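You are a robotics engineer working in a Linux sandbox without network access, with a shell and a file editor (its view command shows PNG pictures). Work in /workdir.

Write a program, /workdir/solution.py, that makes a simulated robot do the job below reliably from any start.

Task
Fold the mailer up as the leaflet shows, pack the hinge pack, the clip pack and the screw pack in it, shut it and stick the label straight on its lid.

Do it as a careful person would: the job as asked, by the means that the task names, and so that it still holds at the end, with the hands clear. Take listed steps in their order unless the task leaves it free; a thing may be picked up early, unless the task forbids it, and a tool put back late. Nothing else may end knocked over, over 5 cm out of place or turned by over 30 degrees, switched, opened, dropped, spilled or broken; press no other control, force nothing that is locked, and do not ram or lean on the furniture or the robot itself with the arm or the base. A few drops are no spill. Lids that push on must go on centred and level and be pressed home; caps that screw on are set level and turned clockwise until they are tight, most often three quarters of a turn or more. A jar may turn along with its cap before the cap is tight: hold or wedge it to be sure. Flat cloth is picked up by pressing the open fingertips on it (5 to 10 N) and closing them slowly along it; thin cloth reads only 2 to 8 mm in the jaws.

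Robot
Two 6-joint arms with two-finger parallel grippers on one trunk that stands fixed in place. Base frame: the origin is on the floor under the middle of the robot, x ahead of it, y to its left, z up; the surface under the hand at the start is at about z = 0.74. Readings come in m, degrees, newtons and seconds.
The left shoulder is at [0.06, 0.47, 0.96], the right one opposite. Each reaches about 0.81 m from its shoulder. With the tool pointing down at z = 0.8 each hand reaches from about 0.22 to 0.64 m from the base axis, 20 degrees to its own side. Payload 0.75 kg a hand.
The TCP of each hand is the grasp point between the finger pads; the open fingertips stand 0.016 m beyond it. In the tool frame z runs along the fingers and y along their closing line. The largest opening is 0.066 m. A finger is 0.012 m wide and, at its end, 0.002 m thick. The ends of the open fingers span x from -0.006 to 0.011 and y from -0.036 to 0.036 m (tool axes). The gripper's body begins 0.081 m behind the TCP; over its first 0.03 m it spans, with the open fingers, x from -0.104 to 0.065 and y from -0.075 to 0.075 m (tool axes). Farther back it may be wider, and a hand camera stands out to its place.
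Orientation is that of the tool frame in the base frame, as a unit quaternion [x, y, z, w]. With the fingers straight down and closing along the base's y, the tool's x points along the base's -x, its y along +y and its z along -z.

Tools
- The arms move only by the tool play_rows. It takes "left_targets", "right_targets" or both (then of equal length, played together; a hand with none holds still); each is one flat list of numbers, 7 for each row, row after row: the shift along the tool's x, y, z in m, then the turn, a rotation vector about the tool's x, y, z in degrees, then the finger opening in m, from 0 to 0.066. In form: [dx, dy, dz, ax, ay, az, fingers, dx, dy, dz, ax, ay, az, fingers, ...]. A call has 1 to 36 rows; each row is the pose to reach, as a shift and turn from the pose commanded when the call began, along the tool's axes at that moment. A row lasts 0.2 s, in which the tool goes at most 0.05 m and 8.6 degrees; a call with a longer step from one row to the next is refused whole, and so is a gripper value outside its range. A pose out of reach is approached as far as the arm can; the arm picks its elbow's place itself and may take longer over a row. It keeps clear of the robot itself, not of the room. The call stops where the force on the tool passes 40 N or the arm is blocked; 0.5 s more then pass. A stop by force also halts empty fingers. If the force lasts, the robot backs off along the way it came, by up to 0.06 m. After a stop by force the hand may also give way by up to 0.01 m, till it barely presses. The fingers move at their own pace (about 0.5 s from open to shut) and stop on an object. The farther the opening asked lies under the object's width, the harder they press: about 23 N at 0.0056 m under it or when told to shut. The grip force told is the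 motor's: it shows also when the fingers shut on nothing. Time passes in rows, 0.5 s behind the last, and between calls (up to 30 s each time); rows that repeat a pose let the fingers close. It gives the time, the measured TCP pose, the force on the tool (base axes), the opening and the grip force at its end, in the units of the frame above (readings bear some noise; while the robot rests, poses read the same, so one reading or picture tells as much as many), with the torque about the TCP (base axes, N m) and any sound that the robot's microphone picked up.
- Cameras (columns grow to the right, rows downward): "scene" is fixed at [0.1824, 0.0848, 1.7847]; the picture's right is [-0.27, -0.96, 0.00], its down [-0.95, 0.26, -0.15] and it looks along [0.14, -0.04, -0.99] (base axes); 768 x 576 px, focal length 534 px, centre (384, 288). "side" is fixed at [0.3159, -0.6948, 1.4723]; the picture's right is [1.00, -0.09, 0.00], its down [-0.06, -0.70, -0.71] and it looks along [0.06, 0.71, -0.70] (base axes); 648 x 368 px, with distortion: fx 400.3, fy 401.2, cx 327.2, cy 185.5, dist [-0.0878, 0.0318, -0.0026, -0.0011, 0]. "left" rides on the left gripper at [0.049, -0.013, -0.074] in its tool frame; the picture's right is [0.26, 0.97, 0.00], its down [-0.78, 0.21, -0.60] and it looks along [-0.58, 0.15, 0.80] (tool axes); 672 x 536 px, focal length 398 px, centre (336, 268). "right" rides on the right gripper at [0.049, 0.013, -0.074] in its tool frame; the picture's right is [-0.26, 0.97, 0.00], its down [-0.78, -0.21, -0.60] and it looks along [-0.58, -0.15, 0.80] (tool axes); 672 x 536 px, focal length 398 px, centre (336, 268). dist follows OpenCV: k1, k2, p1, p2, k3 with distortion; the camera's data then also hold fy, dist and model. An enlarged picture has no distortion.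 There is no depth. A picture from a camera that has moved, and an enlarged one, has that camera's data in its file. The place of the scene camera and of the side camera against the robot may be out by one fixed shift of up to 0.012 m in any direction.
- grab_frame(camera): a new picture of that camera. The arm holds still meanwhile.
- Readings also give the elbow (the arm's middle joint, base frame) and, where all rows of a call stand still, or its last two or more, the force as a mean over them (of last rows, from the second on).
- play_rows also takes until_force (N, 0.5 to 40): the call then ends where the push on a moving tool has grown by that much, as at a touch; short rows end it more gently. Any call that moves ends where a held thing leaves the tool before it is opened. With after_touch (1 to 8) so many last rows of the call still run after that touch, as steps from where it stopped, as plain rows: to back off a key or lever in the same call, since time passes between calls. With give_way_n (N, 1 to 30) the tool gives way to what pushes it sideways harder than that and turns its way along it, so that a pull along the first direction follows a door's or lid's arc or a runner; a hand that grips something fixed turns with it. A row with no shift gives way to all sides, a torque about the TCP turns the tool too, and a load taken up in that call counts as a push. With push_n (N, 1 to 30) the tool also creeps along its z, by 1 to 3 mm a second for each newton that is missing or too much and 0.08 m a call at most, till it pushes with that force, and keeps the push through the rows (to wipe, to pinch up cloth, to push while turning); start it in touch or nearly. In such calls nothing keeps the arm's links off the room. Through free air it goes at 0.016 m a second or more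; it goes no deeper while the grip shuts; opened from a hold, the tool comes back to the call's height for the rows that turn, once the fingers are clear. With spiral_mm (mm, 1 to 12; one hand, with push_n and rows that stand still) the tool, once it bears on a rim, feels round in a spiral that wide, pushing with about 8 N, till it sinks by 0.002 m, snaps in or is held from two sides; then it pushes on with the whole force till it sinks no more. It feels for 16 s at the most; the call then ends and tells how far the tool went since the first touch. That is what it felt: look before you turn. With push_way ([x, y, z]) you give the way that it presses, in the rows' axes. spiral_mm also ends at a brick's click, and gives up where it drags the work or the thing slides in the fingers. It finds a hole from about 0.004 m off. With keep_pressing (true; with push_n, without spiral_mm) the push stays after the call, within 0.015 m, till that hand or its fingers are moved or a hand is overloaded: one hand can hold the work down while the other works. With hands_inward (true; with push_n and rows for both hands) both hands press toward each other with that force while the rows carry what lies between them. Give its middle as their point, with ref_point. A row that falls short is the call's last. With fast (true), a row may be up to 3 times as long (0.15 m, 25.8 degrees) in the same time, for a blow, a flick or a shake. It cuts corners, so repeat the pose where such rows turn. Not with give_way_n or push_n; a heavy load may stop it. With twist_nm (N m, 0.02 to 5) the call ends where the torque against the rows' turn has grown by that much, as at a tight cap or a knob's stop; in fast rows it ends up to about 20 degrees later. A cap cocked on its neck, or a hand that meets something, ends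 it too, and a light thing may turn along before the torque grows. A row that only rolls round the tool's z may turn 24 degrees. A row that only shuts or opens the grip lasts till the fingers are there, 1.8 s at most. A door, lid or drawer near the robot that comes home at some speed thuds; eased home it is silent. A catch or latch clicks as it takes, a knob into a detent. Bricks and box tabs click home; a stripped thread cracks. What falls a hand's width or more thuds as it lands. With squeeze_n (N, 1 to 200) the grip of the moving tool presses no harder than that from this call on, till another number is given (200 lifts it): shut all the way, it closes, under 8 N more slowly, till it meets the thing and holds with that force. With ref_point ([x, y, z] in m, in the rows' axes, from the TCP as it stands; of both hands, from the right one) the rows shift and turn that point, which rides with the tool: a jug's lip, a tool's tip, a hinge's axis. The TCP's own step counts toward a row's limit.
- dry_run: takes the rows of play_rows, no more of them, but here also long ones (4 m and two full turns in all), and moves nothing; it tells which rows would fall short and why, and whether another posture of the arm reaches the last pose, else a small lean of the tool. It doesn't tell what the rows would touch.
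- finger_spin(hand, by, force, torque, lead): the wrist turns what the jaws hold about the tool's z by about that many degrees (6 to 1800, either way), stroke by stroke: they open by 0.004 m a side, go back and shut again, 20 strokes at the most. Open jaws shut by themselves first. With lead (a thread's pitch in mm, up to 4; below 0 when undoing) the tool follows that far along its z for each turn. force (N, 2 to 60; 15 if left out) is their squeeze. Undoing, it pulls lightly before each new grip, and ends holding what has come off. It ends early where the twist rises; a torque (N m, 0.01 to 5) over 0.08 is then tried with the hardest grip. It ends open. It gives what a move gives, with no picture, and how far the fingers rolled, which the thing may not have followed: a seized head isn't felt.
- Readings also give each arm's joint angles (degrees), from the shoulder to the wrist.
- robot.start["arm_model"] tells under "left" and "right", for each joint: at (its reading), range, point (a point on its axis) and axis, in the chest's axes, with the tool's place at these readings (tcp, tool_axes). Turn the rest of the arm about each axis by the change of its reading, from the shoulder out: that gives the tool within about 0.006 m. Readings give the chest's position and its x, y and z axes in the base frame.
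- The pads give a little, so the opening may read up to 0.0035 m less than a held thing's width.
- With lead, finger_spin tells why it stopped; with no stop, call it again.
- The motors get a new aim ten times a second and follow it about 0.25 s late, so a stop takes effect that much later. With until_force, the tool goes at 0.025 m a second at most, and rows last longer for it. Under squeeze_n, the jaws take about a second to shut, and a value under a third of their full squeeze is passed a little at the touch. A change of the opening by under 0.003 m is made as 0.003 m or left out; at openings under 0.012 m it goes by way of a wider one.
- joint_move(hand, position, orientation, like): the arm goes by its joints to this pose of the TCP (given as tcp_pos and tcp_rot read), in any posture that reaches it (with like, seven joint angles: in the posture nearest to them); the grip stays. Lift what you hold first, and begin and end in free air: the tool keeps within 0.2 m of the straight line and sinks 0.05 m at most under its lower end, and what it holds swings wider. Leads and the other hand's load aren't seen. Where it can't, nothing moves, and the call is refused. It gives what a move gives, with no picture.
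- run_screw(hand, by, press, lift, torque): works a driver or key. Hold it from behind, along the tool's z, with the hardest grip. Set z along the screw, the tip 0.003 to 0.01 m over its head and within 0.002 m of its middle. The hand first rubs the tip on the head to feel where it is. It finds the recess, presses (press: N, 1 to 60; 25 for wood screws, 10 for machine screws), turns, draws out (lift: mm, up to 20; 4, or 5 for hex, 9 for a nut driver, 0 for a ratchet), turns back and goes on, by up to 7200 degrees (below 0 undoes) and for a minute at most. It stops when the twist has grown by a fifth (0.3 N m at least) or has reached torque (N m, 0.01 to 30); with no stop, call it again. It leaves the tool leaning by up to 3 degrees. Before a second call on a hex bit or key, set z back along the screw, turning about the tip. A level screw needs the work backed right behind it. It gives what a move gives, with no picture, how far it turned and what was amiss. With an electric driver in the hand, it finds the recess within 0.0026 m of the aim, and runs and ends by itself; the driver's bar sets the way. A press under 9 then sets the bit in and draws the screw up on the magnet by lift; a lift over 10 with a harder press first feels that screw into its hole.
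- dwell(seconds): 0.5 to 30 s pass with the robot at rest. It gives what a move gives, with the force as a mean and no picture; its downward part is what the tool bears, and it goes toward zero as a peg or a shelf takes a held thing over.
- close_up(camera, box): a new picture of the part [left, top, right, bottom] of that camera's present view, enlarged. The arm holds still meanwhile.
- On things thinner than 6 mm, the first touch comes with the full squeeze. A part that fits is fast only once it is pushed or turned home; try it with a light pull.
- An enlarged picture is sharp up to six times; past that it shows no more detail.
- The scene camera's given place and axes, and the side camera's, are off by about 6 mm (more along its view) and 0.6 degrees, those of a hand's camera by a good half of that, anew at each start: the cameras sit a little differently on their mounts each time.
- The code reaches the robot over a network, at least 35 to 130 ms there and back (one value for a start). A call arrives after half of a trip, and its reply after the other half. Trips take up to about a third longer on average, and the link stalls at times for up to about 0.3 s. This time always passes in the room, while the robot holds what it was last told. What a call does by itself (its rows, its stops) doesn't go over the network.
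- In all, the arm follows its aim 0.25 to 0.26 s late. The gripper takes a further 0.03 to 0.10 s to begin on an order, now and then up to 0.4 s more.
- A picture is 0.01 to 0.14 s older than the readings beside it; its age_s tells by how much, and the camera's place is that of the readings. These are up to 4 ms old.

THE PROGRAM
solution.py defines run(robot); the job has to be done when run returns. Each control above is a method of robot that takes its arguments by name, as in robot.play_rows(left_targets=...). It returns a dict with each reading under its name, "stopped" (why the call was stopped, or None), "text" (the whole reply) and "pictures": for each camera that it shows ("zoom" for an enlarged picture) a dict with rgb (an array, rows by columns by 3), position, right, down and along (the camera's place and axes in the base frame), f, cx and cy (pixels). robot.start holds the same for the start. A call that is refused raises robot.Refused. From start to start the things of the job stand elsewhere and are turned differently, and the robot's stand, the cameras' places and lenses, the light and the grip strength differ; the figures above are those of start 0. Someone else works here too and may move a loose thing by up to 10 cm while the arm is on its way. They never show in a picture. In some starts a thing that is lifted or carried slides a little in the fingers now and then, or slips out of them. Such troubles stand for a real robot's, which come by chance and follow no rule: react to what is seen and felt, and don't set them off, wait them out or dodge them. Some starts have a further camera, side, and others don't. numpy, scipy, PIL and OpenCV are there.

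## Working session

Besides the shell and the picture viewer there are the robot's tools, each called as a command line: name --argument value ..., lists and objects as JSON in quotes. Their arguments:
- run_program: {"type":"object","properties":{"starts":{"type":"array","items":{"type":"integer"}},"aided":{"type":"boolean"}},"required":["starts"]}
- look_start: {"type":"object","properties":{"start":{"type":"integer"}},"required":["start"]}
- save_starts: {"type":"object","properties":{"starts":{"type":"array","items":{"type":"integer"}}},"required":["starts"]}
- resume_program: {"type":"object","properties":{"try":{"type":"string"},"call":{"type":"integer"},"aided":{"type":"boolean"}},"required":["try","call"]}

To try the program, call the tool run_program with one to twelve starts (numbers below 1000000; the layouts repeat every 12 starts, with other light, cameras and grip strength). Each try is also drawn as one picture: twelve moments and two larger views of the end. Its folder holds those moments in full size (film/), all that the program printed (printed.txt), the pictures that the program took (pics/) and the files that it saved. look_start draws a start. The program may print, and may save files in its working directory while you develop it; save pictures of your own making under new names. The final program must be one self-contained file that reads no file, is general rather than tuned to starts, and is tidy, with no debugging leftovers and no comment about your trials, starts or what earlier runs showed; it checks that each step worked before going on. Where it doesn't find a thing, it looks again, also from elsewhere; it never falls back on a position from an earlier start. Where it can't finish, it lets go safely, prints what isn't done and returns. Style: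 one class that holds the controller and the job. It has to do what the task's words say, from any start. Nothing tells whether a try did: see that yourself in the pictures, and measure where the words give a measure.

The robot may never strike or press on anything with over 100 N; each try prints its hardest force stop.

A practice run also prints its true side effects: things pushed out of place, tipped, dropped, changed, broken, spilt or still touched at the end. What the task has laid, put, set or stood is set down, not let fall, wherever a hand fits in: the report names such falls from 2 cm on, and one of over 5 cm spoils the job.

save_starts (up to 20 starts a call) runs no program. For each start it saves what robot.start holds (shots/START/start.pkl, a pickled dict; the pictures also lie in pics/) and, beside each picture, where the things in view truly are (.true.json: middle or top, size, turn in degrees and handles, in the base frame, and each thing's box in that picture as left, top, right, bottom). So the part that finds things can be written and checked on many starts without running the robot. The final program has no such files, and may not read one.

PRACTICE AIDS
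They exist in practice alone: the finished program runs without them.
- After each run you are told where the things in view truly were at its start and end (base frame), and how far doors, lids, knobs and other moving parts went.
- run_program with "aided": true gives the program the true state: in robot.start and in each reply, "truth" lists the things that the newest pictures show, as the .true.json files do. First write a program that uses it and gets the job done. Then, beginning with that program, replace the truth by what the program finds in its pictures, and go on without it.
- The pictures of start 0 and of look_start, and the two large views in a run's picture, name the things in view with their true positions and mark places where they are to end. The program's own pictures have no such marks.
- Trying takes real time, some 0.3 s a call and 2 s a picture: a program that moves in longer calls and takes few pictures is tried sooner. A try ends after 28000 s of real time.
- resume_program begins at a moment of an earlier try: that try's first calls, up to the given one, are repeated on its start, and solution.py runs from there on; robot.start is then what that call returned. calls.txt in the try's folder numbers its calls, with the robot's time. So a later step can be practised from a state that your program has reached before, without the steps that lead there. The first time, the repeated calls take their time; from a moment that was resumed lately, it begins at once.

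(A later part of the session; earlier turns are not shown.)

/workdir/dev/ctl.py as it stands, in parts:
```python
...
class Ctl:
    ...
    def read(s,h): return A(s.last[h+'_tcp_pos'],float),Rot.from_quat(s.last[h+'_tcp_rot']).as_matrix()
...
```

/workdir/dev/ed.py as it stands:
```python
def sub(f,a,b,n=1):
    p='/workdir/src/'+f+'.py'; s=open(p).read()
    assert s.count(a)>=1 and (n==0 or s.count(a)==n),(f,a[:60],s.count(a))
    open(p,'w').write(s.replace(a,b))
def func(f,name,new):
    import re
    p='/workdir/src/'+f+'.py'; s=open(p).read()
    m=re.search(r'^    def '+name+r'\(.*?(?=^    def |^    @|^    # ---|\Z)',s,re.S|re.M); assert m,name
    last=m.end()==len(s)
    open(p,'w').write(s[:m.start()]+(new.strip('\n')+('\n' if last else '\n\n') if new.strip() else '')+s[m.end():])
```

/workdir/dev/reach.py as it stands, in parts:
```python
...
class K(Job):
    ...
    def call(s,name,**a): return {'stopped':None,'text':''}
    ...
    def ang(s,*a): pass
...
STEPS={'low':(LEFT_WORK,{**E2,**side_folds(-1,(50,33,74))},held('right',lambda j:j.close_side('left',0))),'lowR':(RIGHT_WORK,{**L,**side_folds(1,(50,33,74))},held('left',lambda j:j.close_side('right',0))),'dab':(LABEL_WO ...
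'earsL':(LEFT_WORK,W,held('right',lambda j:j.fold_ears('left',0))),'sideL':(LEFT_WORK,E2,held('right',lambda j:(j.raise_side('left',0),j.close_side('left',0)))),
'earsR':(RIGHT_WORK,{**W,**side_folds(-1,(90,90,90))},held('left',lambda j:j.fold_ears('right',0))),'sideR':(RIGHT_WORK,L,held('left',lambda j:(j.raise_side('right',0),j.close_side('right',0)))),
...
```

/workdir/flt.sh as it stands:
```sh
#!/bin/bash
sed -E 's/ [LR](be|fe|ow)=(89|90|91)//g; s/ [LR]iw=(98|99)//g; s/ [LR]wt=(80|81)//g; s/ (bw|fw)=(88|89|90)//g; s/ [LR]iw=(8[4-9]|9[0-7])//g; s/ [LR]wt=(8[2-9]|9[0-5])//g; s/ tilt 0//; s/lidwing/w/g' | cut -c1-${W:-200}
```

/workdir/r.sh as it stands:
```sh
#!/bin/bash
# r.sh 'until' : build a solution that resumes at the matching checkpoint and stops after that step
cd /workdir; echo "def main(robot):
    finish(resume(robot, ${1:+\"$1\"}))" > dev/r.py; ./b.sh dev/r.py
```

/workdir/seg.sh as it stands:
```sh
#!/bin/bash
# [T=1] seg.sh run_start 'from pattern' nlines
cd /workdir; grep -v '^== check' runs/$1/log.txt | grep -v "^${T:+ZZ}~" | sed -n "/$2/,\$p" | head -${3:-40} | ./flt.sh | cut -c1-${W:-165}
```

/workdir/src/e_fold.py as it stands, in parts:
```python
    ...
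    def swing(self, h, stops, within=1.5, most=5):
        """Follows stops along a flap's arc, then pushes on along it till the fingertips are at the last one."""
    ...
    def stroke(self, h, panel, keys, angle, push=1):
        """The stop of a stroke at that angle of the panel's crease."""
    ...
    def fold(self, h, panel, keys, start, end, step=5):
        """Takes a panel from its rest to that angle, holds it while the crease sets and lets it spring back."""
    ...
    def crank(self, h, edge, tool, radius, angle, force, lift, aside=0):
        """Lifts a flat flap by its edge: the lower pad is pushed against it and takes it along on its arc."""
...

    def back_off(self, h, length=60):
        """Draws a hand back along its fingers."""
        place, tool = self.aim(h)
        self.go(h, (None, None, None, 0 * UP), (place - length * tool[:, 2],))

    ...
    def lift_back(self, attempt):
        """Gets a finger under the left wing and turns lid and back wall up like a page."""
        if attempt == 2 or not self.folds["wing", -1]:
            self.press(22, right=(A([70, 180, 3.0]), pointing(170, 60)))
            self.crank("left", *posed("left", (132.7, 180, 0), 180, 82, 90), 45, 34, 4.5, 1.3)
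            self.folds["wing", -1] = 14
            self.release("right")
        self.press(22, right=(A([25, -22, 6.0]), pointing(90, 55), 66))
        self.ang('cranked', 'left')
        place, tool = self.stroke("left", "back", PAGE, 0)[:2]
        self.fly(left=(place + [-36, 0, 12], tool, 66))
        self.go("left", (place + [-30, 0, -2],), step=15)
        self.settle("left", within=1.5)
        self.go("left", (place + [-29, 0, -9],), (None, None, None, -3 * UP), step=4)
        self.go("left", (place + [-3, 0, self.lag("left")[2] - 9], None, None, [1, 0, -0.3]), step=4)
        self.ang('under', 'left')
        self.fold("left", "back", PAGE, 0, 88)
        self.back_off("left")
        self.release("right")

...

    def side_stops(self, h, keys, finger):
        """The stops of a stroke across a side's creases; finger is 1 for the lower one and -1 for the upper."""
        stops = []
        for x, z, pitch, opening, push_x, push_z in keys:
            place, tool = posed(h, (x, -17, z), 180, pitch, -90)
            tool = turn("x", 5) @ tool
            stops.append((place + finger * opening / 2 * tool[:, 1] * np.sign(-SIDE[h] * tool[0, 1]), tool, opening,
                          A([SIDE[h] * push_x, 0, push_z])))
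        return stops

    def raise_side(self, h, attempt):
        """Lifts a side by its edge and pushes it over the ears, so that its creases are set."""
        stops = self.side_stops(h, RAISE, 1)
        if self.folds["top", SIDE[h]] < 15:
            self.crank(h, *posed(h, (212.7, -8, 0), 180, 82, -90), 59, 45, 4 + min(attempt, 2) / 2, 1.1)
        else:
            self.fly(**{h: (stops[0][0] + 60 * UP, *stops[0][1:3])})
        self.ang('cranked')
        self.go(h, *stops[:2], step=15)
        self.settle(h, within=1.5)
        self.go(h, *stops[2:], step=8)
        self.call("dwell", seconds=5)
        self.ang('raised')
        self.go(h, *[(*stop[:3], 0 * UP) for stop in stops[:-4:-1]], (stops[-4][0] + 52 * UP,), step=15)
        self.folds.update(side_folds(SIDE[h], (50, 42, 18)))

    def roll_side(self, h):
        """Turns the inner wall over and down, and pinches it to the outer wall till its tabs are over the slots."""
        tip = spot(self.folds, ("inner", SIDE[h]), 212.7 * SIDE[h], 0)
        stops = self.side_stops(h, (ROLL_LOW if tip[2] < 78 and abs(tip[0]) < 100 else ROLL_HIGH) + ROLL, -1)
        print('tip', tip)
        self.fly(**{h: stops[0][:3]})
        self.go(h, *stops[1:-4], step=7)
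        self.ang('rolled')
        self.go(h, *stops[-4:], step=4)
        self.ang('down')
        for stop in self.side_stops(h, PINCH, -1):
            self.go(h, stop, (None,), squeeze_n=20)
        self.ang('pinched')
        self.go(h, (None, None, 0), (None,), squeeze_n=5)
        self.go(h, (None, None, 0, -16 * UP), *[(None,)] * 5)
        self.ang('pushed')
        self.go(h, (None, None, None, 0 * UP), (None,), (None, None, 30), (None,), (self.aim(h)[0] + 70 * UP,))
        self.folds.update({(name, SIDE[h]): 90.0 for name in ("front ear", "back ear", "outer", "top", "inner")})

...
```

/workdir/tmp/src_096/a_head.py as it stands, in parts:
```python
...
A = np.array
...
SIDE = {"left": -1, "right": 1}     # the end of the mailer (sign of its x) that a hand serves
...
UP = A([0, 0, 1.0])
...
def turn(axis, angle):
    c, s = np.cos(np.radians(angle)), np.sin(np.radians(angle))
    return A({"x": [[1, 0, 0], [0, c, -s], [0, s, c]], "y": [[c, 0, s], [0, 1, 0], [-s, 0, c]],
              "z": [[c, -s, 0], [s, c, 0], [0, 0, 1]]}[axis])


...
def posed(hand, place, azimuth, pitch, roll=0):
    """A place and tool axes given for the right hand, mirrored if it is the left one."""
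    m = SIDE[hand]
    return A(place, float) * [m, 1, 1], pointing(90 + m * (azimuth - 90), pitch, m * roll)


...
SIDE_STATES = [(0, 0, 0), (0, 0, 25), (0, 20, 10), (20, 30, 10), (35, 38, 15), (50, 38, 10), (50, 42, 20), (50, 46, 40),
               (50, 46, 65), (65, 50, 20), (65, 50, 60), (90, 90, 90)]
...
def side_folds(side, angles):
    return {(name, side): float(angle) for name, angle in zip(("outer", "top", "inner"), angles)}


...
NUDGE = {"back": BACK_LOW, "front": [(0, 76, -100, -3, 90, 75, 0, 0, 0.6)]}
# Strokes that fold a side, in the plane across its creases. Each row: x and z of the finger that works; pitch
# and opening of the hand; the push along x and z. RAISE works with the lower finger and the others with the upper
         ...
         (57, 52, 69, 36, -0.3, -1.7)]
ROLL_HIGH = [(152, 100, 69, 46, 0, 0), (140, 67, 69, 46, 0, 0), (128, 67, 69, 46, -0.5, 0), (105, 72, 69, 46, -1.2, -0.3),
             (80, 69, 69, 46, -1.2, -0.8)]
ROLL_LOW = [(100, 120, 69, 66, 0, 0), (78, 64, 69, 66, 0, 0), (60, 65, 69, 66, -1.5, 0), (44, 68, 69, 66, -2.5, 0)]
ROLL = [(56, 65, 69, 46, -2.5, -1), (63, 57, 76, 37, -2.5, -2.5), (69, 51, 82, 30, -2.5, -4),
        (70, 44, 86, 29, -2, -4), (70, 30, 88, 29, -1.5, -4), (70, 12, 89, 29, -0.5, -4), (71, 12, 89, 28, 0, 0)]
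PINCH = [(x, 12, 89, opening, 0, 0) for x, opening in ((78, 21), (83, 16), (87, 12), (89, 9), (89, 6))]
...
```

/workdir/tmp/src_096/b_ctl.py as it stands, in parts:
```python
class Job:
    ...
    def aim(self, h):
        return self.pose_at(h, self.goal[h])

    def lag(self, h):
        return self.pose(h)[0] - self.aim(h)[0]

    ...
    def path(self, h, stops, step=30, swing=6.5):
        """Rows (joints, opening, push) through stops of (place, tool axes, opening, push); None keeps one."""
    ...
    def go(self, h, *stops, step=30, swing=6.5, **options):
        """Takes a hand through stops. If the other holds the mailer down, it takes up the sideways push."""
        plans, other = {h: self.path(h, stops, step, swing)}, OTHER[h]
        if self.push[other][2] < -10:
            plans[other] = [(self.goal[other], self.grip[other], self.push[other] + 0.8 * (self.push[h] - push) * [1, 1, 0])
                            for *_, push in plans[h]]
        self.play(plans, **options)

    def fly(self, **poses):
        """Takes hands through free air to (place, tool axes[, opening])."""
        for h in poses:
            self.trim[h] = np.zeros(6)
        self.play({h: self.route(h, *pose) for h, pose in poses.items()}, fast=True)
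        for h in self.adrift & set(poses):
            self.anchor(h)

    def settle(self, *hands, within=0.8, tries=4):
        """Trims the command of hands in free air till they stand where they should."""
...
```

```bash
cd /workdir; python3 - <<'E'
import sys,re; sys.path.insert(0,'dev')
from ed import *
s=open('src/a_head.py').read()
a=s.index('# Strokes that fold a side, in the plane'); b=s.index('ROLL_HIGH = [')
s=s[:a]+'''# A side is pushed just beyond its inner crease, so that the two creases below take the fold.
OUTER = [(0, 197, -12, 1, 192, 36, -90, 66, 0), (35, 170, -12, 0, 192, 36, -90, 66, 1.1), (90, 170, -12, -0.5, 192, 36, -90, 66, 1.7)]
TOP = [(0, 170, -12, -0.5, 192, 36, -90, 66, 2.5), (15, 170, -12, -0.5, 192, 36, -90, 66, 4.2), (90, 170, -12, -1.5, 192, 40, -90, 66, 4.2)]
# Strokes that roll a side, in the plane across its creases. Each row: x and z of the upper finger; pitch and opening of
# the hand; the push along x and z. ROLL is led into by ROLL_HIGH, or by ROLL_LOW if the inner wall has been turned over before.
'''+s[b:]
open('src/a_head.py','w').write(s)
func('e_fold','side_stops','''    def side_stops(self, h, keys):
        """The stops of a stroke across a side's creases."""
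        stops = []
        for x, z, pitch, opening, push_x, push_z in keys:
            place, tool = posed(h, (x, -17, z), 180, pitch, -90)
            tool = turn("x", 5) @ tool
            stops.append((place + opening / 2 * tool[:, 1] * np.sign(SIDE[h] * tool[0, 1]), tool, opening,
                          A([SIDE[h] * push_x, 0, push_z])))
        return stops
''')
func('e_fold','raise_side','''    def raise_side(self, h, attempt):
        """Gets a finger under a side, stands it up and turns its top over the ears, so that both creases are set."""
        outer, top, inner = side_folds(SIDE[h], SIDE_STATES[0])
        if self.folds[outer] + self.folds[top] + self.folds[inner] < 22:
            self.crank(h, *posed(h, (212.7, -8, 0), 180, 82, -90), 59, 45, 4 + min(attempt, 2) / 2, 1.1)
        self.ang('cranked')
        self.slip_under(h, *self.stroke(h, outer, OUTER, 0)[:2], 30)
        self.ang('under')
        self.go(h, *[self.stroke(h, outer, OUTER, angle) for angle in range(5, 91, 5)])
        self.ang('upright')
        self.folds[outer] = 90
        for angles in ((0, 12, 24, 36), (46, 56, 66, 76, 86)):
            self.swing(h, [self.stroke(h, top, TOP, angle) for angle in angles])
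            self.ang('top')
        self.call("dwell", seconds=5)
        self.go(h, *[self.stroke(h, top, TOP, angle, 0) for angle in (70, 45)])
        self.go(h, (self.aim(h)[0] + [20 * SIDE[h], 0, 50],), step=15)
        self.folds.update(side_folds(SIDE[h], (50, 42, 18)))
''')
sub('e_fold','''    def back_off(self''','''    def slip_under(self, h, place, tool, length):
        """Sets the lower finger on the table and slides it that far inward under a raised edge, to that place."""
        start = place + [length * SIDE[h], 0, 0]
        self.fly(**{h: (start + [7 * SIDE[h], 0, 21], tool, 66)})
        self.go(h, (start + 7 * UP,), step=15)
        self.settle(h, within=1.5)
        self.go(h, (start,), (None, None, None, -3 * UP), step=4)
        self.go(h, (place + self.lag(h)[2] * UP, None, None, [-SIDE[h], 0, -0.3]), step=4)

    def back_off(self''')
sub('e_fold','''        self.fly(left=(place + [-36, 0, 12], tool, 66))
        self.go("left", (place + [-30, 0, -2],), step=15)
        self.settle("left", within=1.5)
        self.go("left", (place + [-29, 0, -9],), (None, None, None, -3 * UP), step=4)
        self.go("left", (place + [-3, 0, self.lag("left")[2] - 9], None, None, [1, 0, -0.3]), step=4)
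''','''        self.slip_under("left", place + [-3, 0, -9], tool, 26)
''')
sub('e_fold','ROLL_HIGH) + ROLL, -1)','ROLL_HIGH) + ROLL)')
sub('e_fold','self.side_stops(h, PINCH, -1)','self.side_stops(h, PINCH)')
E
python3 dev/reach.py sideL sideR lift; ./r.sh 'left inner wall'
```

```text
lift    41/40/ 8  33/42/ 4  47/38/10  46/41/10  35/40/ 5  52/40/13  25/35/ 0  54/39/10  26/34/ 0
sideL   57/29/ 8  51/30/ 5  62/28/10  59/29/ 9  55/29/ 6  68/25/13  39/31/ 1  71/25/14  35/30/ 0
sideR   51/30/ 5  45/31/ 2  57/29/ 7  48/30/ 3  54/29/ 6  36/33/ 0  64/26/11  35/37/ 0  66/26/12
16:09:37
```

resume_program --try "094_start8" --call 313 --aided true

```text
start 8: the program ran to its end; ended at 634 s after 91 calls; force stops 0; side effects: none; picture: runs/098_start8/film.png
truly, at the start (base frame, m): mailer middle [0.362, 0.045, 0.741], turned -106.0 degrees; hinge pack middle [0.403, 0.446, 0.748], turned 23.0 degrees; mailer inside top [0.365, 0.044, 0.743], turned -106.0 degrees; clip pack middle [0.505, 0.281, 0.748], turned -174.0 degrees; screw pack middle [0.555, 0.214, 0.748], turned 92.0 degrees; label middle [0.396, -0.329, 0.815], turned -90.0 degrees; mailer left inner wall middle [0.412, 0.226, 0.741], turned to 0.0 degrees (shut 90.0, open 0.0); mailer left wall top middle [0.404, 0.197, 0.741], turned to 0.0 degrees (shut 90.0, open 0.0); mailer left outer wall middle [0.395, 0.167, 0.741], turned to -0.0 degrees (shut 90.0, open 0.0); mailer left front ear middle [0.316, 0.181, 0.741], turned to -0.0 degrees (shut 90.0, open 0.0); mailer left back ear middle [0.471, 0.138, 0.741], turned to 0.0 degrees (shut 90.0, open 0.0); mailer right front ear middle [0.253, -0.047, 0.741], turned to -0.0 degrees (shut 90.0, open 0.0); mailer right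 outer wall middle [0.328, -0.076, 0.741], turned to -0.0 degrees (shut 90.0, open 0.0); mailer right wall top middle [0.32, -0.106, 0.741], turned to 0.0 degrees (shut 90.0, open 0.0); mailer front wall middle [0.283, 0.067, 0.741], turned to 0.0 degrees (shut 90.0, open 0.0); mailer left lid wing middle [0.547, 0.105, 0.741], turned to 0.0 degrees (shut 90.0, open 0.0)
truly, at the end (base frame, m): mailer middle [0.376, -0.017, 0.741], turned -88.0 degrees; hinge pack middle [0.403, 0.446, 0.748], turned 23.0 degrees; mailer inside top [0.38, -0.017, 0.743], turned -88.0 degrees; clip pack middle [0.504, 0.289, 0.748], turned 176.0 degrees; screw pack middle [0.312, 0.293, 0.748], turned 92.0 degrees; label middle [0.396, -0.329, 0.815], turned -90.0 degrees; label feeder middle [0.436, -0.329, 0.777], turned -90.0 degrees; mailer right inner wall middle [0.383, -0.204, 0.742], turned to 0.0 degrees (shut 90.0, open 0.0); mailer right lid wing middle [0.437, -0.122, 0.85], turned to 0.1 degrees (shut 90.0, open 0.0); mailer right wall top middle [0.382, -0.173, 0.742], turned to -0.0 degrees (shut 90.0, open 0.0); mailer right front ear middle [0.314, -0.134, 0.767], turned to -29.9 degrees (shut 90.0, open 0.0); mailer right outer wall middle [0.381, -0.143, 0.742], turned to 0.2 degrees (shut 90.0, open 0.0); mailer left lid wing middle [0.428, 0.092, 0.85], turned to 6.2 degrees (shut 90.0, open 0.0); mailer right back ear middle [0.44, -0.133, 0.767], turned to -11.0 degrees (shut 90.0, open 0.0); mailer left wall top middle [0.373, 0.078, 0.797], turned to 80.8 degrees (shut 90.0, open 0.0); mailer left front ear middle [0.342, 0.077, 0.768], turned to 89.5 degrees (shut 90.0, open 0.0)
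truly, parts that move: mailer left inner wall turns from 90 (shut) to 0 (open) degrees: 0 at the start, 0 to 109.2 on the way, 98.4 at the end; mailer left wall top turns from 90 (shut) to 0 (open) degrees: 0 at the start, 0 to 98.7 on the way, 80.8 at the end; mailer left outer wall turns from 90 (shut) to 0 (open) degrees: -0 at the start, -0 to 90.6 on the way, 89.5 at the end; mailer left front ear turns from 90 (shut) to 0 (open) degrees: -0 at the start, -0 to 94.4 on the way, 89.5 at the end; mailer left back ear turns from 90 (shut) to 0 (open) degrees: 0 at the start, 0 to 93.7 on the way, 89.5 at the end; mailer right front ear turns from 90 (shut) to 0 (open) degrees: -0 at the start, -30 to -0 on the way, -29.9 at the end; mailer right outer wall turns from 90 (shut) to 0 (open) degrees: -0 at the start, -0 to 0.2 on the way, 0.2 at the end; mailer right wall top turns from 90 (shut) to 0 (open) degrees: 0 at the start, 0 to 0 on the way, -0 at the end
```

```bash
cd /workdir; T=1 W=150 ./seg.sh 098_start8 'crank 4' 60 | cut -d'|' -f1
```

```text
crank 4.0 0.3 0.8 [-0.4  -1.3  -0.14]
~ 331 t=532.8 l p=[-188.9   -7.7   47.5] e=[0.2 0.3 0.9] F=[0. 0. 0.] op=66 
  #2 cranked box [-5. -5.  2.] 1  fw=92 Lfe=84 Liw=10 Lwt=2 Rbe=-11 Rfe=-30
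~ 335 t=543.2 l p=[-209.3  -17.4   34.6] e=[-1.3 -1.4 -0.1] F=[0. 0. 0.] op=66 
~ 336 t=544.0 l p=[-207.4  -15.9   34.2] e=[ 0.6  0.1 -0.5] F=[0. 0. 0.] op=66 
~ 337 t=545.3 l p=[-207.7  -16.1   28.6] e=[ 0.4 -0.   0.9] F=[ 0.  0. -3.] op=64 
~ 338 t=547.5 l p=[-176.3  -16.    28.9] e=[1.8 0.  0.3] F=[ 1.   0.  -0.3] op=66 
  #3 under box [-5. -5.  2.] 1  fw=92 Lbe=85 Lfe=84 Liw=10 Lwt=2 Rbe=-11 Rfe=-30
~ 341 t=552.1 l p=[-77.7 -17.7 101. ] e=[ 3.3 -1.7  0.8] F=[1.7 0.  0. ] op=66 
  #4 upright box [-5. -5.  2.] 1  Liw=15 Lw=12 Low=88 Lwt=8 Rbe=-11 Rfe=-30
~ 344 t=553.8 l p=[-67.1 -18.4  99.1] e=[ 3.5 -2.3  1.1] F=[ 3.4  0.  -2.5] op=66 
  more -2.8 -1.1
~ 345 t=554.9 l p=[-66.6 -18.5  98.7] e=[ 3.9 -2.3  0.8] F=[ 2.4  0.  -2. ] op=66 
  more -3.3 -1.5
~ 346 t=555.9 l p=[-66.5 -18.6  98.7] e=[ 4.1 -2.5  0.8] F=[ 2.   0.  -1.9] op=66 
  #5 top box [-5. -5.  2.] 1  Liw=24 Lw=12 Lwt=24 Rbe=-11 Rfe=-30
~ 349 t=557.8 l p=[-60.5 -19.8  84.1] e=[ 0.4 -3.4 -2.2] F=[ 0.3  0.  -4.2] op=65 
  more -2.2 -1.1
~ 350 t=558.9 l p=[-60.5 -19.9  82.8] e=[ 0.4 -3.6 -3.4] F=[-0.1  0.  -3.2] op=65 
  more -3.4 -1.5
~ 351 t=559.9 l p=[-59.9 -19.6  82.9] e=[ 0.9 -3.2 -3.3] F=[-0.3  0.  -2.8] op=65 
  #6 top box [-5. -5.  2.] 1  Liw=20 Lw=11 Low=88 Rbe=-11 Rfe=-30
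~ 355 t=566.8 l p=[-66.2 -15.1  97.8] e=[2.  1.1 1.3] F=[0. 0. 0.] op=66 
~ 356 t=568.3 l p=[-85.3 -15.9 147.3] e=[2.9 0.2 0.9] F=[0. 0. 0.] op=66 
~ 357 t=571.7 r p=[ 79.5 -13.   85.2] e=[-0.5  1.   0.2] F=[0. 0. 0.] op=10
  #7 look box [-5. -5.  2.] 1  Liw=12 Lw=11 Lwt=50 Rbe=-11 Rfe=-30
     fit 0.899 [383.3 -18.3] -89.6 front=90 back=84 outerL=50 topL=37(50) innerL=43(12)
===== the left inner wall 0 360 575.7
~ 362 t=579.9 r p=[ 79.7 -14.8  11.2] e=[-0.3 -0.8  0.2] F=[0. 0. 0.] op=0
~ 363 t=580.7 r p=[ 81.3 -13.7   9.2] e=[ 1.3  0.3 -1.8] F=[0. 0. 0.] op=0
~ 364 t=581.6 r p=[ 79.8 -13.6  11.2] e=[-0.2  0.4  0.2] F=[0. 0. 0.] op=0
~ 365 t=583.4 r p=[ 81.6 -15.3   1.4] e=[ 1.6 -1.3 -1.6] F=[  0.   0. -18.] op=0
  #8 held box [-5. -5.  2.] 1  bw=84 Lfe=86 lid=1 Rbe=-11 Rfe=-30
~ 370 t=589.6 l p=[-72.1  51.5  71.2] e=[-2.1  3.   1.9] F=[ 0.  -0.8 -0.1] op=0 
nudged t=589.6 l p=[-72.1  51.5  71.2] err=[-2.1  3.   1.9] rot=[ 0.4 -0.   0.3] op=0.0
  #9  box [-5. -6.  2.] 2  Lbe=88 Liw=12 Lw=-1 Lwt=50 Rbe=-11 Rfe=-30
~ 373 t=591.3 l p=[-70.3  85.1  60.5] e=[-0.3 -0.7 -1.3] F=[0. 0. 0.] op=0 
~ 374 t=592.5 l p=[-120.1  111.6   89.4] e=[-2.5  1.6  0.4] F=[0. 0. 0.] op=0 
tip [-100.46    0.     91.14]
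~ 376 t=602.1 l p=[-82.4 -19.5  48.4] e=[ 1.4 -2.7 -0.5] F=[ 2.5  0.  -4. ] op=30 
  #10 rolled box [-5. -7.  2.] 2  Lbe=94 Lfe=94 Liw=19 Rbe=-11 Rfe=-30
~ 379 t=605.6 l p=[-83.8 -18.9  11.7] e=[ 1.2 -1.9 -0. ] F=[0. 0. 0.] op=28 
  #11 down box [-5. -7.  2.] 2  Lbe=92 Lfe=92 Liw=59 Lwt=99 Rbe=-11 Rfe=-30
~ 382 t=606.9 l p=[-86.2 -18.9  12.6] e=[ 2.3 -2.   0.8] F=[0. 0. 0.] op=23 
~ 383 t=607.9 l p=[-88.5 -18.8  13. ] e=[ 2.5 -1.8  1.1] F=[0. 0. 0.] op=18 
~ 384 t=609.5 l p=[-91.  -18.5  13. ] e=[ 2.  -1.5  1.1] F=[0. 0. 0.] op=13 
~ 385 t=611.0 l p=[-92.3 -18.3  13.4] e=[ 1.2 -1.3  1.5] F=[0. 0. 0.] op=10 
~ 386 t=612.0 l p=[-92.8 -18.2  13.3] e=[-0.8 -1.2  1.4] F=[0. 0. 0.] op=8 
  #12 pinched box [-4. -6.  2.] 2  Liw=107 Lwt=73 Rbe=-11 Rfe=-30
~ 389 t=613.3 l p=[-92.8 -18.2  13.3] e=[-0.8 -1.2  1.4] F=[0. 0. 0.] op=9 
TEXT 390 615.8 heard: click, click
~ 390 t=615.8 l p=[-93.2 -19.5   5.1] e=[-1.2 -2.5 -6.9] F=[  0.   0. -16.] op=9 
  #13 pushed box [-4. -6.  2.] 2  Liw=100 Rbe=-11 Rfe=-30
~ 393 t=619.0 l p=[-91.9 -18.9  81.3] e=[ 0.1 -1.9 -0.6] F=[0. 0. 0.] op=30 
~ 395 t=621.0 l p=[-92.5 -14.5  70.6] e=[ 0.5 -0.5  0.6] F=[0. 0. 0.] op=0 
~ 396 t=623.9 l p=[-93.3 -14.7  58.9] e=[-0.3 -0.7  0.9] F=[  0.   0. -15.] op=0 
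  #14 locked box [-4. -6.  2.] 2  Lw=6 Rbe=-11 Rfe=-30
~ 399 t=627.0 l p=[-94.2 -14.4 118.5] e=[-1.2 -0.4  0.5] F=[0. 0. 0.] op=10 
clicks 2
~ 400 t=630.2 r p=[ 80.  -14.7  84.6] e=[ 0.  -0.7 -0.4] F=[0. 0. 0.] op=10
```

```bash
cd /workdir; cat dev/vfit.py; ls runs/09[45]_start*/g*lid*.pkl; grep -hE 'fit .* lid=' runs/09[45]_start*/log.txt
```

```text
# usage: vfit.py glob  -- refit gallery pictures
exec(open('/workdir/dev/geo.py').read())
import glob,time
def overlay(j,v,crop=True):
    st={**j.folds,'x':j.origin[0],'y':j.origin[1],'yaw':j.yaw}; im=j.sketch(v,st); o=v.rgb[:,:,::-1].copy()
    e=cv2.morphologyEx((im>0).astype(np.uint8),cv2.MORPH_GRADIENT,np.ones((2,2),np.uint8))>0
    o[e]=(o[e]*.3+A([0,180,0])).astype(np.uint8); o[im==2]=(o[im==2]*.6+A([100,0,100])).astype(np.uint8); return o
J.hidden=lambda v: d['hid'] if 'hid' in d else np.zeros(v.rgb.shape[:2],np.uint8)
if __name__=='__main__':
  ims=[]
  for f in [f for g in sys.argv[1:] for f in sorted(glob.glob('/workdir/runs/'+g))]:
    d=undump(f); J.origin,J.yaw,J.folds,J.table=d['origin'],d['yaw'],dict(d['folds']),d['table']; t=time.time()
    q=J.fit(d['view'],d.get('doubt',('back',)))
    m=d['T']['mailer']
    print(f[14:],f'{time.time()-t:.1f}s q={q:.3f}',(J.origin-1000*A(m['centre']))[:2].round(1),round(J.yaw-m['yaw'],1),' '.join(f"{nm(k)}={a:.0f}({d['true'].get(k,np.nan):.0f})" for k,a in J.folds.items() if abs(a)>.9 or abs(d['true'].get(k,0))>1.5))
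    ims.append(cv2.resize(overlay(J,d['view']),(640,480),interpolation=cv2.INTER_AREA))
  sheet(ims[-4:],2)
runs/094_start10/g072_lid.pkl
runs/094_start10/g073_lid.pkl
runs/094_start10/g082_lid.pkl
runs/094_start10/g091_lid.pkl
runs/094_start10/g100_lid.pkl
runs/094_start6/g071_lid.pkl
runs/094_start6/g072_lid.pkl
runs/094_start6/g082_lid.pkl
runs/094_start6/g083_lid.pkl
runs/094_start6/g096_lid.pkl
runs/094_start6/g097_lid.pkl
runs/094_start6/g105_lid.pkl
runs/094_start7/g072_lid.pkl
runs/094_start7/g073_lid.pkl
runs/094_start7/g082_lid.pkl
runs/094_start7/g092_lid.pkl
runs/094_start7/g100_lid.pkl
runs/094_start9/g076_lid.pkl
runs/094_start9/g085_lid.pkl
runs/094_start9/g097_lid.pkl
runs/094_start9/g110_lid.pkl
runs/095_start9/g012_lid.pkl
runs/095_start9/g013_lid.pkl
runs/095_start9/g021_lid.pkl
     fit 0.991 [377.2  43.7] -85.5 front=91 back=92 lid=53(54)
     fit 0.881 [376.7  45.1] -85.6 front=92(91) back=92(91) lid=52(54)
     fit 0.959 [378.5  41.8] -85.6 front=89 back=92 lid=5(92)
     fit 0.961 [378.9  44.5] -85.3 front=89 back=92 lid=19(92)
     fit 0.977 [378.5  43.1] -85.3 front=90 back=92 lid=6(92)
     fit 0.957 [373.7  39.1] -83.7 front=88 back=90 lid=46(46)
     fit 0.897 [373.6  38.6] -83.8 front=91(90) back=90(90) lid=46(46)
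     fit 0.983 [372.6  36.1] -84.2 front=91 back=90 lid=46
     fit 0.899 [372.9  35.8] -84.3 front=91(89) back=90(90) lid=46(46)
     fit 0.895 [380.9  35.4] -82.8 front=89 back=92 lid=64
     fit 0.91 [380.3  34.8] -83.1 front=91(89) back=91(91) lid=87(92)
     fit 0.984 [374.4  41.5] -89.7 front=91(89) back=91(91) lid=86(92)
     fit 0.826 [371.3  37.9] -86.2 front=80 back=101 lid=67(28)
     fit 0.758 [369.3  38. ] -86.3 front=83(90) back=98(91) lid=20(28)
     fit 0.925 [366.5  41.6] -84.4 front=90 back=91 lid=14(42)
     fit 0.942 [370.7  37.8] -85.2 front=90 back=91 lid=35(79)
     fit 0.912 [348.9  42.9] -73.5 front=90 back=92 lid=13(78)
     fit 0.988 [371.7  38.3] -88.2 front=89 back=90 lid=16(45)
     fit 0.981 [359.4  42.2] -81.6 front=82 back=91 lid=15(50)
     fit 0.966 [359.3  39. ] -78.6 front=80 back=92 lid=33(50)
     fit 0.971 [371.5  37.5] -78.9 front=91 back=89 lid=17(65)
     fit 0.98 [388.8  46. ] -89.9 front=90(89) back=91 lid=16(92)
     fit 0.907 [388.2  45.9] -89.9 front=90(89) back=91(91) lid=86(92)
     fit 0.921 [387.7  47.3] -89.7 front=90(89) back=91(91) lid=86(91)
```

```bash
cd /workdir; cat src/h_label.py src/f_pack.py
```

```text
    # ------------------------------------------------------------------ the label
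    def seek_label(self, view):
        """Where a scene view best shows a white label on a dark feeder, as a label pose."""
        colours, grid = self.plan_view(view, self.table + FEEDER_HEIGHT, 2.5)
        white = np.log(cv2.morphologyEx(colours.min(2), cv2.MORPH_CLOSE, np.ones((5, 5), np.uint8)) + 15)
        white = cv2.copyMakeBorder(white, *[45] * 4, cv2.BORDER_REPLICATE)
        near = np.uint8((abs(grid - [470, -380]) < [190, 200]).all(-1))     # within the right hand's reach
        offsets, best = np.moveaxis(np.mgrid[-45:46, -45:46], 0, -1) * 2.5, (-np.inf,)
        for yaw in range(0, 360, 5):
            x, y = np.moveaxis(offsets @ turn("z", yaw)[:2, :2], -1, 0)
            label = (abs(x) < 28) & (abs(y) < 41)
            parts = (x > 33) & (x < 55) & (abs(y - 25) < 38), (x < -33) & (x > -55) & (abs(y - 25) < 38), (abs(x) < 50) & (abs(y - 68) < 22)
            light, *dark = (cv2.matchTemplate(white, np.float32(part / part.sum()), cv2.TM_CCORR) for part in (label, *parts))
            _, score, _, (j, i) = cv2.minMaxLoc(light - np.max(dark, 0), near)
            best = max(best, (score, *grid[i, j], yaw))
        self.cost = best[0]
        return A([*best[1:3], self.table + FEEDER_HEIGHT, wrap(best[3]), 0, 0])

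    @staticmethod
    def label_axes(pose):
        return turn("z", pose[3]) @ turn("x", -pose[4]) @ turn("y", pose[5])

    def fit_label(self, view, guess, spread, start=-50):
        """Fits the label's pose (base place, yaw, dip, roll) to its outline from `start` along it on; None if it isn't there."""
        scale = view.f / norm(guess[:3] - view.place)
        white = np.log(cv2.morphologyEx(view.soft[..., 2], cv2.MORPH_CLOSE, np.ones((2 * int(1.5 * scale) + 3,) * 2, np.uint8)) + 15)
        rim, out = LABEL_RIM[LABEL_RIM[:, 1] > start], LABEL_OUT[LABEL_RIM[:, 1] > start]

        def misfit(pose):
            error = ((view.pixel(pose[:3] + rim @ self.label_axes(pose).T) - at) * normal).sum(1)[fall > 0.1]
            return np.r_[np.arcsinh(error / (reach / 6)), (pose - guess) / spread]

        pose = guess
        for reach in np.maximum(3, scale * A([14, 10, 5, 2, 1])):
            axes = self.label_axes(pose)
            at, normal, fall = view.edges(white, pose[:3] + rim @ axes.T, np.cross(UP, out) @ axes.T, out @ axes.T, reach)
            pose = least_squares(misfit, pose, max_nfev=20).x
        self.cost = (abs(misfit(pose)[:-6]) < 1.7).sum() / len(rim)
        return pose if (abs(misfit(pose)[:-6]) < 1.7).sum() > 0.55 * len(rim) else None

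    def take_label(self, h):
        """Grips the label by the end that stands out over its feeder and peels it off."""
        def grasp(pose, y, z, opening=None):
            axes = turn("z", pose[3] - self.yaw)
            return self.local(pose[:3]) + axes @ [0, y, z], axes @ pointing(90, 28, 90), opening

        pose = self.seek_label(self.scene_view())
        pose = self.fit_label(self.scene_view(pose[:3], 260), pose, A([8, 8, 0.5, 8, 0.5, 0.5]))
        if pose is None:
            raise Trouble("the label is not on its feeder")
        print('label', pose, self.cost)
        self.rebend(h, -1)
        self.fly(**{h: grasp(pose, -55, 38, 66)})
        self.settle(h, within=2)
        pose = self.fit_label(self.hand_view(h), pose, A([8, 8, 8, 3, 3, 3]))
        if pose is None:
            raise Trouble("the hand's camera does not show the label")
        print('label', pose, self.cost)
        self.go(h, grasp(pose, -56, 13, 30), step=12)
        self.settle(h, within=1.5)
        self.go(h, grasp(pose, -29, 2), step=7)
        self.settle(h, within=1.2)
        self.go(h, (None, None, 0), (None,), (None,), squeeze_n=15)
        self.go(h, *[grasp(pose, y, z) for y, z in ((-26, 12), (-20, 30), (-13, 60), (-13, 95))], step=6)

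    def aim_label(self, h):
        """Holds the label over its place on the lid, steering by the scene camera."""
        place, yaw, bias = LABEL_PLACE + [0, -16, 50], 0, np.zeros(3)
        self.fly(**{h: (place + 30 * UP, pointing(90, 28, 90))})
        for _ in range(5):
            self.go(h, (place, pointing(90 + yaw, 28, 90)), step=12)
            self.settle(h)
            self.fit(self.scene_view(self.world([0, 0, 30]), 420))
            tip, tool = self.pose(h)
            guess = np.r_[self.world(tip + 23 * tool[:, 2] - 2.5 * UP) + bias, self.yaw + yaw, 35, 0]
            pose = self.fit_label(self.scene_view(guess[:3], 240), guess, A([8, 8, 1, 5, 1, 1]), -12)
            if pose is None:
                raise Trouble("the label is not in the fingers")
            far = self.local(pose[:3] + 42.5 * self.label_axes(pose)[:, 1])
            miss, askew = (LABEL_PLACE + [0, 41, 0] - far) * [1, 1, 0], wrap(self.yaw - pose[3])
            print('aim', pose, self.cost, miss, askew); self.ang()
            if norm(miss) < 2 and abs(askew) < 0.8:
                return
            bias += pose[:3] - guess[:3]
            place, yaw = (far + miss + turn("z", askew) @ (tip - far)) * [1, 1, 0] + place * UP, yaw + askew
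        if norm(miss) > 4 or abs(askew) > 2:
            raise Trouble("the label cannot be held over its place")

    def lay_label(self, h):
        """Lays the label down from its far edge on; the other hand holds it there while the finger is drawn out."""
        over = self.aim(h)[0] * [1, 1, 0] + LABEL_PLACE * UP
        self.go(h, *[(over + [0, y, z],) for y, z in ((0, 37), (-4, 30), (-8.5, 21), (-11, 12), (-12, 6))], step=3)
        self.press(8, **{OTHER[h]: (LABEL_PLACE + [0, 18, 3], pointing(90 + 90 * SIDE[OTHER[h]], 62))})
        self.go(h, (None, None, 7), (None,), (over + [0, -22, 8],), step=3)
        self.go(h, (over + [0, -34, 12],), step=5)
        self.go(h, (over + [25, -34, 30],), (over + [60, -22, 80],), step=15)
        self.release(OTHER[h], up=70)

    def dab_label(self, h):
        """Presses the label down all over; rubbing would shift the mailer."""
        tool = pointing(90, 84)
        self.fly(**{h: (LABEL_PLACE + [0, 34, 30], tool, 0)})
        for opening, places in ((0, (34, 11, -11, -34)), (44, (-35, -12, 12, 35))):
            for y in places:
                above = LABEL_PLACE + [0, y, 12]
                self.go(h, (above, tool, opening), (None,), step=12)
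                self.settle(h, within=2.5)
                self.go(h, (above - 12 * UP,), (None, None, None, -11 * UP), *[(None,)] * 5, (None, None, None, 0 * UP), (above,), step=6)
        self.go(h, (above + 50 * UP,))

    def labelled(self):
        """Whether the label lies straight on the lid, clear of its edges."""
        guess = np.r_[self.world(LABEL_PLACE), self.yaw, 0, 0]
        pose = self.fit_label(self.scene_view(guess[:3], 240), guess, A([8, 8, 0.5, 5, 1, 1]))
        print('labelled', None if pose is None else (self.local(pose[:3]), wrap(pose[3] - self.yaw)), self.cost)
        return pose is not None and abs(wrap(pose[3] - self.yaw)) < 4 and abs(self.local(pose[:3])[1] - LABEL_PLACE[1]) < 9

    def stick_label(self):
        self.take_label("right")
        self.aim_label("right")
        self.lay_label("right")

    # ------------------------------------------------------------------ the packs
    def find_pack(self, view, name):
        """Where a view shows a pack: its foot in the base frame, its yaw and its size as it lies; or None."""
        channel, least, (length, width, height), _ = PACKS[name]
        own = view.soft[..., channel]
        mask = (own - np.delete(view.soft, channel, 2).max(2)) / (own + 20) > least
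        mask = cv2.morphologyEx(mask.astype(np.uint8), cv2.MORPH_CLOSE, np.ones((7, 7), np.uint8))
        ways, found = A([turn("z", angle)[:2, 0] for angle in range(0, 360, 10)]).T, []
        for blob in cv2.findContours(mask, cv2.RETR_EXTERNAL, cv2.CHAIN_APPROX_SIMPLE)[0]:
            pixels = cv2.convexHull(blob)[:, 0] + 0.5
            outline = view.point(pixels, self.table + height)
            middle, area = outline.mean(0), cv2.contourArea(outline[:, :2].astype(np.float32))
            if not (0.25 < area / (length * width) < 3 and 170 < middle[0] < 760 and abs(middle[1]) < 640):
                continue
            scale = norm(middle - view.place) / view.f
            for size, yaw in product(A([(length, width, height), (length, height, width)]), (0, 60, 120)):
                def misfit(x):
                    corners = (CUBE * size) @ turn("z", x[2]).T + [x[0], x[1], self.table]
                    return scale * ((view.pixel(corners) @ ways).max(0) - (pixels @ ways).max(0) - 0.5)
                fit = least_squares(misfit, [*middle[:2], yaw], loss="cauchy", f_scale=1.5, max_nfev=30)
                found.append((fit.cost + 25 * (size[2] > height), A([*fit.x[:2], self.table]), fit.x[2], size))
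        self.cost = min(found, key=lambda f: f[0])[0] if found else None
        return min(found, key=lambda f: f[0])[1:] if found else None

    def locate(self, name):
        """Notes where a pack lies, by the scene camera or else by the left hand's from several places."""
        for vantage in (None, (400, 570), (430, 150), (300, 300), (430, 400), (280, 500), (330, 0)):
            if vantage:
                self.fly(left=(self.local([*vantage, self.table + 220]), pointing(-self.yaw, 85), 66))
            seen = self.find_pack(self.scene_view(), name)
            seen = seen and self.find_pack(self.scene_view(seen[0], 300), name)
            seen = seen or self.find_pack(self.hand_view("left"), name)
            if seen:
                self.packs[name] = seen
                print('locate', name, seen, self.cost)
                return
        raise Trouble(f"the {name} is not to be seen")

    def pack_top(self, name):
        """Points on a pack's top, in the base frame."""
        foot, yaw, size = self.packs[name]
        return foot + (PACK_TOP * size) @ turn("z", yaw).T

    def in_mailer(self, name):
        return (abs(self.local(self.packs[name][0])[:2]) < [90, 54]).all()

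    def stowed(self, name):
        """Whether a pack lies at its place in the mailer and leaves room for wings and tuck flap."""
        top = self.local(self.pack_top(name))[:, :2]
        return (abs(top - [0, 10]) < [82, 46]).all() and norm(top.mean(0) - PACKS[name][3]) < 16

    def slide_pack(self, h, name):
        """Slides a pack by a fingertip on its top: in the mailer to its place, else to a free spot near by."""
        foot, _, size = self.packs[name]
        start, points = self.local(foot) + size * UP, self.obstacles(h, name)
        if self.in_mailer(name):
            tracks = [np.linspace(start, [*PACKS[name][3], start[2]], 3) + 3 * UP]
        else:
            tracks = [np.linspace(start, self.local([x, y, self.table + size[2]]), 5)
                      for x in range(320, 561, 20) for y in range(290, 471, 20)]
        track = min(tracks, key=lambda track: norm(track[-1] - start) + 4 * sum(
            max(0, 65 - norm(points - place).min()) for place in track[1:]))
        tools = [pointing(azimuth - self.yaw, pitch, 180) for pitch in (78, 62) for azimuth in (-35, 0, -70, 35, -105)]
        tool = max(tools, key=lambda tool: min(min(20, clearance(points, place, tool)) - 30 * (not self.easy(h, place, tool))
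                                               for place in track))
        print('slide', name, self.world(track[0]), self.world(track[-1]))
        self.drag({h: (track, tool)}, 6)

    def make_room(self):
        """Slides packs aside that lie where the mailer's left end is to be folded."""
        for name in PACKS:
            for _ in range(3):
                self.locate(name)
                if not (abs(self.pack_top(name)[:, :2] - [430, 0]) < [140, 234]).all(1).any():
                    break
                self.slide_pack("left", name)
                self.park("left")

    def grasp_for(self, h, name):
        """Fingertip place and tool axes with which a hand can take a pack by its long sides, or None."""
        foot, yaw, size = self.packs[name]
        place, points = self.local(foot) + (size[2] - 11 + 3 * self.in_mailer(name)) * UP, self.obstacles(h, name)

        def ease(tool):
            joints = [self.solve(h, place + way, tool) for way in (0, 62 * UP + 12 * tool[:, 0])]
            if any(q is None for q in joints):
                return -1
            return min(12, clearance(points, place, tool, size[1] + 20), *(min(q[2] - 20, q[4] - 10, 175 - abs(q[5])) for q in joints))

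        tool = max((pointing(yaw - self.yaw + flip, pitch, 180) for pitch in (72, 81, 62) for flip in (0, 180)), key=ease)
        return (place, tool) if ease(tool) > 3 else None

    def holding(self, h, name):
        if abs(self.opening(h) + 1.5 - self.packs[name][2][1]) > 5:
            raise Trouble(f"the {name} is not in the fingers")

    def close_in(self, h, name):
        """Brings a hand over a pack and checks its place from there; gives the grasp, or None if there is none."""
        for _ in range(4):
            grasp, (foot, yaw, _) = self.grasp_for(h, name), self.packs[name]
            if grasp is None:
                return None
            self.fly(**{h: (grasp[0] + 62 * UP + 12 * grasp[1][:, 0], grasp[1], 66)})
            self.call("dwell", seconds=0.5)
            seen = self.find_pack(self.hand_view(h), name)
            if seen is None:
                raise Trouble(f"the {name} is not where it was")
            self.packs[name] = seen
            print('seen', name, seen, self.cost, seen[0] - foot)
            if norm(seen[0] - foot) < 14 and abs(wrap(seen[1] - yaw, 180)) < 20:
                return self.grasp_for(h, name)
        raise Trouble(f"the {name} keeps moving")

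    def take_pack(self, h, name, place, tool):
        """Grips a pack gently and lifts it clear."""
        self.fly(**{h: (place + 26 * UP, tool, self.packs[name][2][1] + 20)})
        self.settle(h, within=1.5)
        self.go(h, (place,), step=10)
        if self.lag(h)[2] > 4:
            raise Trouble(f"a finger came down on the {name}")
        self.go(h, (None, None, 0), (None,), (None,), squeeze_n=12)
        self.holding(h, name)
        self.go(h, (place + (34 + 42 * self.in_mailer(name)) * UP,), step=12)
        self.holding(h, name)

    def carry_pack(self, h, name):
        """Carries a pack to beside the mailer, where the hand has room to turn."""
        joints = [self.goal[h]] + [row[0] for row in self.route(h, A([270 * SIDE[h], -45, 55]), pointing(90, 88, 180), 0, name)]
        self.play({h: [(a + (b - a) * k / 3, 0, 0 * UP) for a, b in zip(joints, joints[1:]) for k in (1, 2, 3)]})
        self.holding(h, name)

    def put_pack(self, h, name):
        """Sets a pack down at its place in the mailer, the hand leaning off the side wall."""
        (x, y), size = PACKS[name][3], self.packs[name][2]
        place, tool = A([x, y, size[2] - 8 + abs(x) / 12]), turn("y", -x / 4) @ pointing(90, 72, 180)
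        above = place + 68 * UP + [0, -16, 0]
        self.go(h, ([180 * SIDE[h], -40, above[2] + 6], pointing(90, 82, 180)), step=20)
        self.holding(h, name)
        self.check_place()
        self.go(h, (above, tool), step=20)
        self.holding(h, name)
        self.go(h, (place + 24 * UP,), step=15)
        self.settle(h, within=1.2)
        self.go(h, (place,), (None, None, None, -3 * UP), step=6)
        self.holding(h, name)
        self.go(h, (None, None, size[1] + 6, 0 * UP), (None,))
        self.go(h, (place - 25 * tool[:, 2],), (above + 15 * UP,), step=12)

    def set_down(self, h):
        """Lowers what a hand may hold till it bears on something."""
        while self.grip[h] == 0 and self.opening(h) > 10 and self.aim(h)[0][2] > 9 and self.lag(h)[2] < 5:
            self.go(h, (self.aim(h)[0] - 6 * UP,))

    def stow(self, h, name):
        """Puts a pack into the mailer, or slides it if the fingers have no room round it."""
        grasp = self.close_in(h, name)
        if grasp is None:
            self.slide_pack(h, name)
            return
        try:
            self.take_pack(h, name, *grasp)
            self.carry_pack(h, name)
            self.put_pack(h, name)
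        except Trouble:
            self.set_down(h)
            raise
```

```bash
cd /workdir; python3 dev/vfit.py 094_start6/g097_lid.pkl 094_start6/g105_lid.pkl 095_start9/g013_lid.pkl 094_start7/g072_lid.pkl | cut -c1-250
```

```text
094_start6/g097_lid.pkl 0.6s q=0.910 [-0.7 -0.2] -0.1 front=91(89) back=91(91) lid=87(92) tuck=94(88) frontEL=90(90) frontER=90(nan) backEL=90(90) backER=90(nan) wingL=93(92) wingR=100(nan) outerL=90(90) outerR=90(nan) topL=90(81) topR=90(nan) innerL
094_start6/g105_lid.pkl 0.5s q=0.984 [-0.6  0.5] 0.3 front=91(89) back=91(91) lid=86(92) tuck=94(88) frontEL=90(90) frontER=90(nan) backEL=90(90) backER=90(nan) wingL=93(92) wingR=100(nan) outerL=90(90) outerR=90(nan) topL=90(94) topR=90(nan) innerL=
095_start9/g013_lid.pkl 0.5s q=0.918 [-4.8  2.9] 0.1 front=90(89) back=91(91) lid=86(92) tuck=88(88) frontEL=90(90) frontER=90(nan) backEL=90(90) backER=90(nan) wingL=98(95) wingR=103(nan) outerL=90(90) outerR=90(nan) topL=90(81) topR=90(nan) innerL=
094_start7/g072_lid.pkl 0.5s q=0.826 [5.3 0.9] -0.2 front=80(nan) back=101(nan) lid=67(28) tuck=90(52) frontEL=90(90) frontER=90(nan) backEL=90(90) backER=90(nan) wingL=95(91) wingR=80(94) outerL=90(90) outerR=90(nan) topL=90(93) topR=90(nan) innerL=
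```

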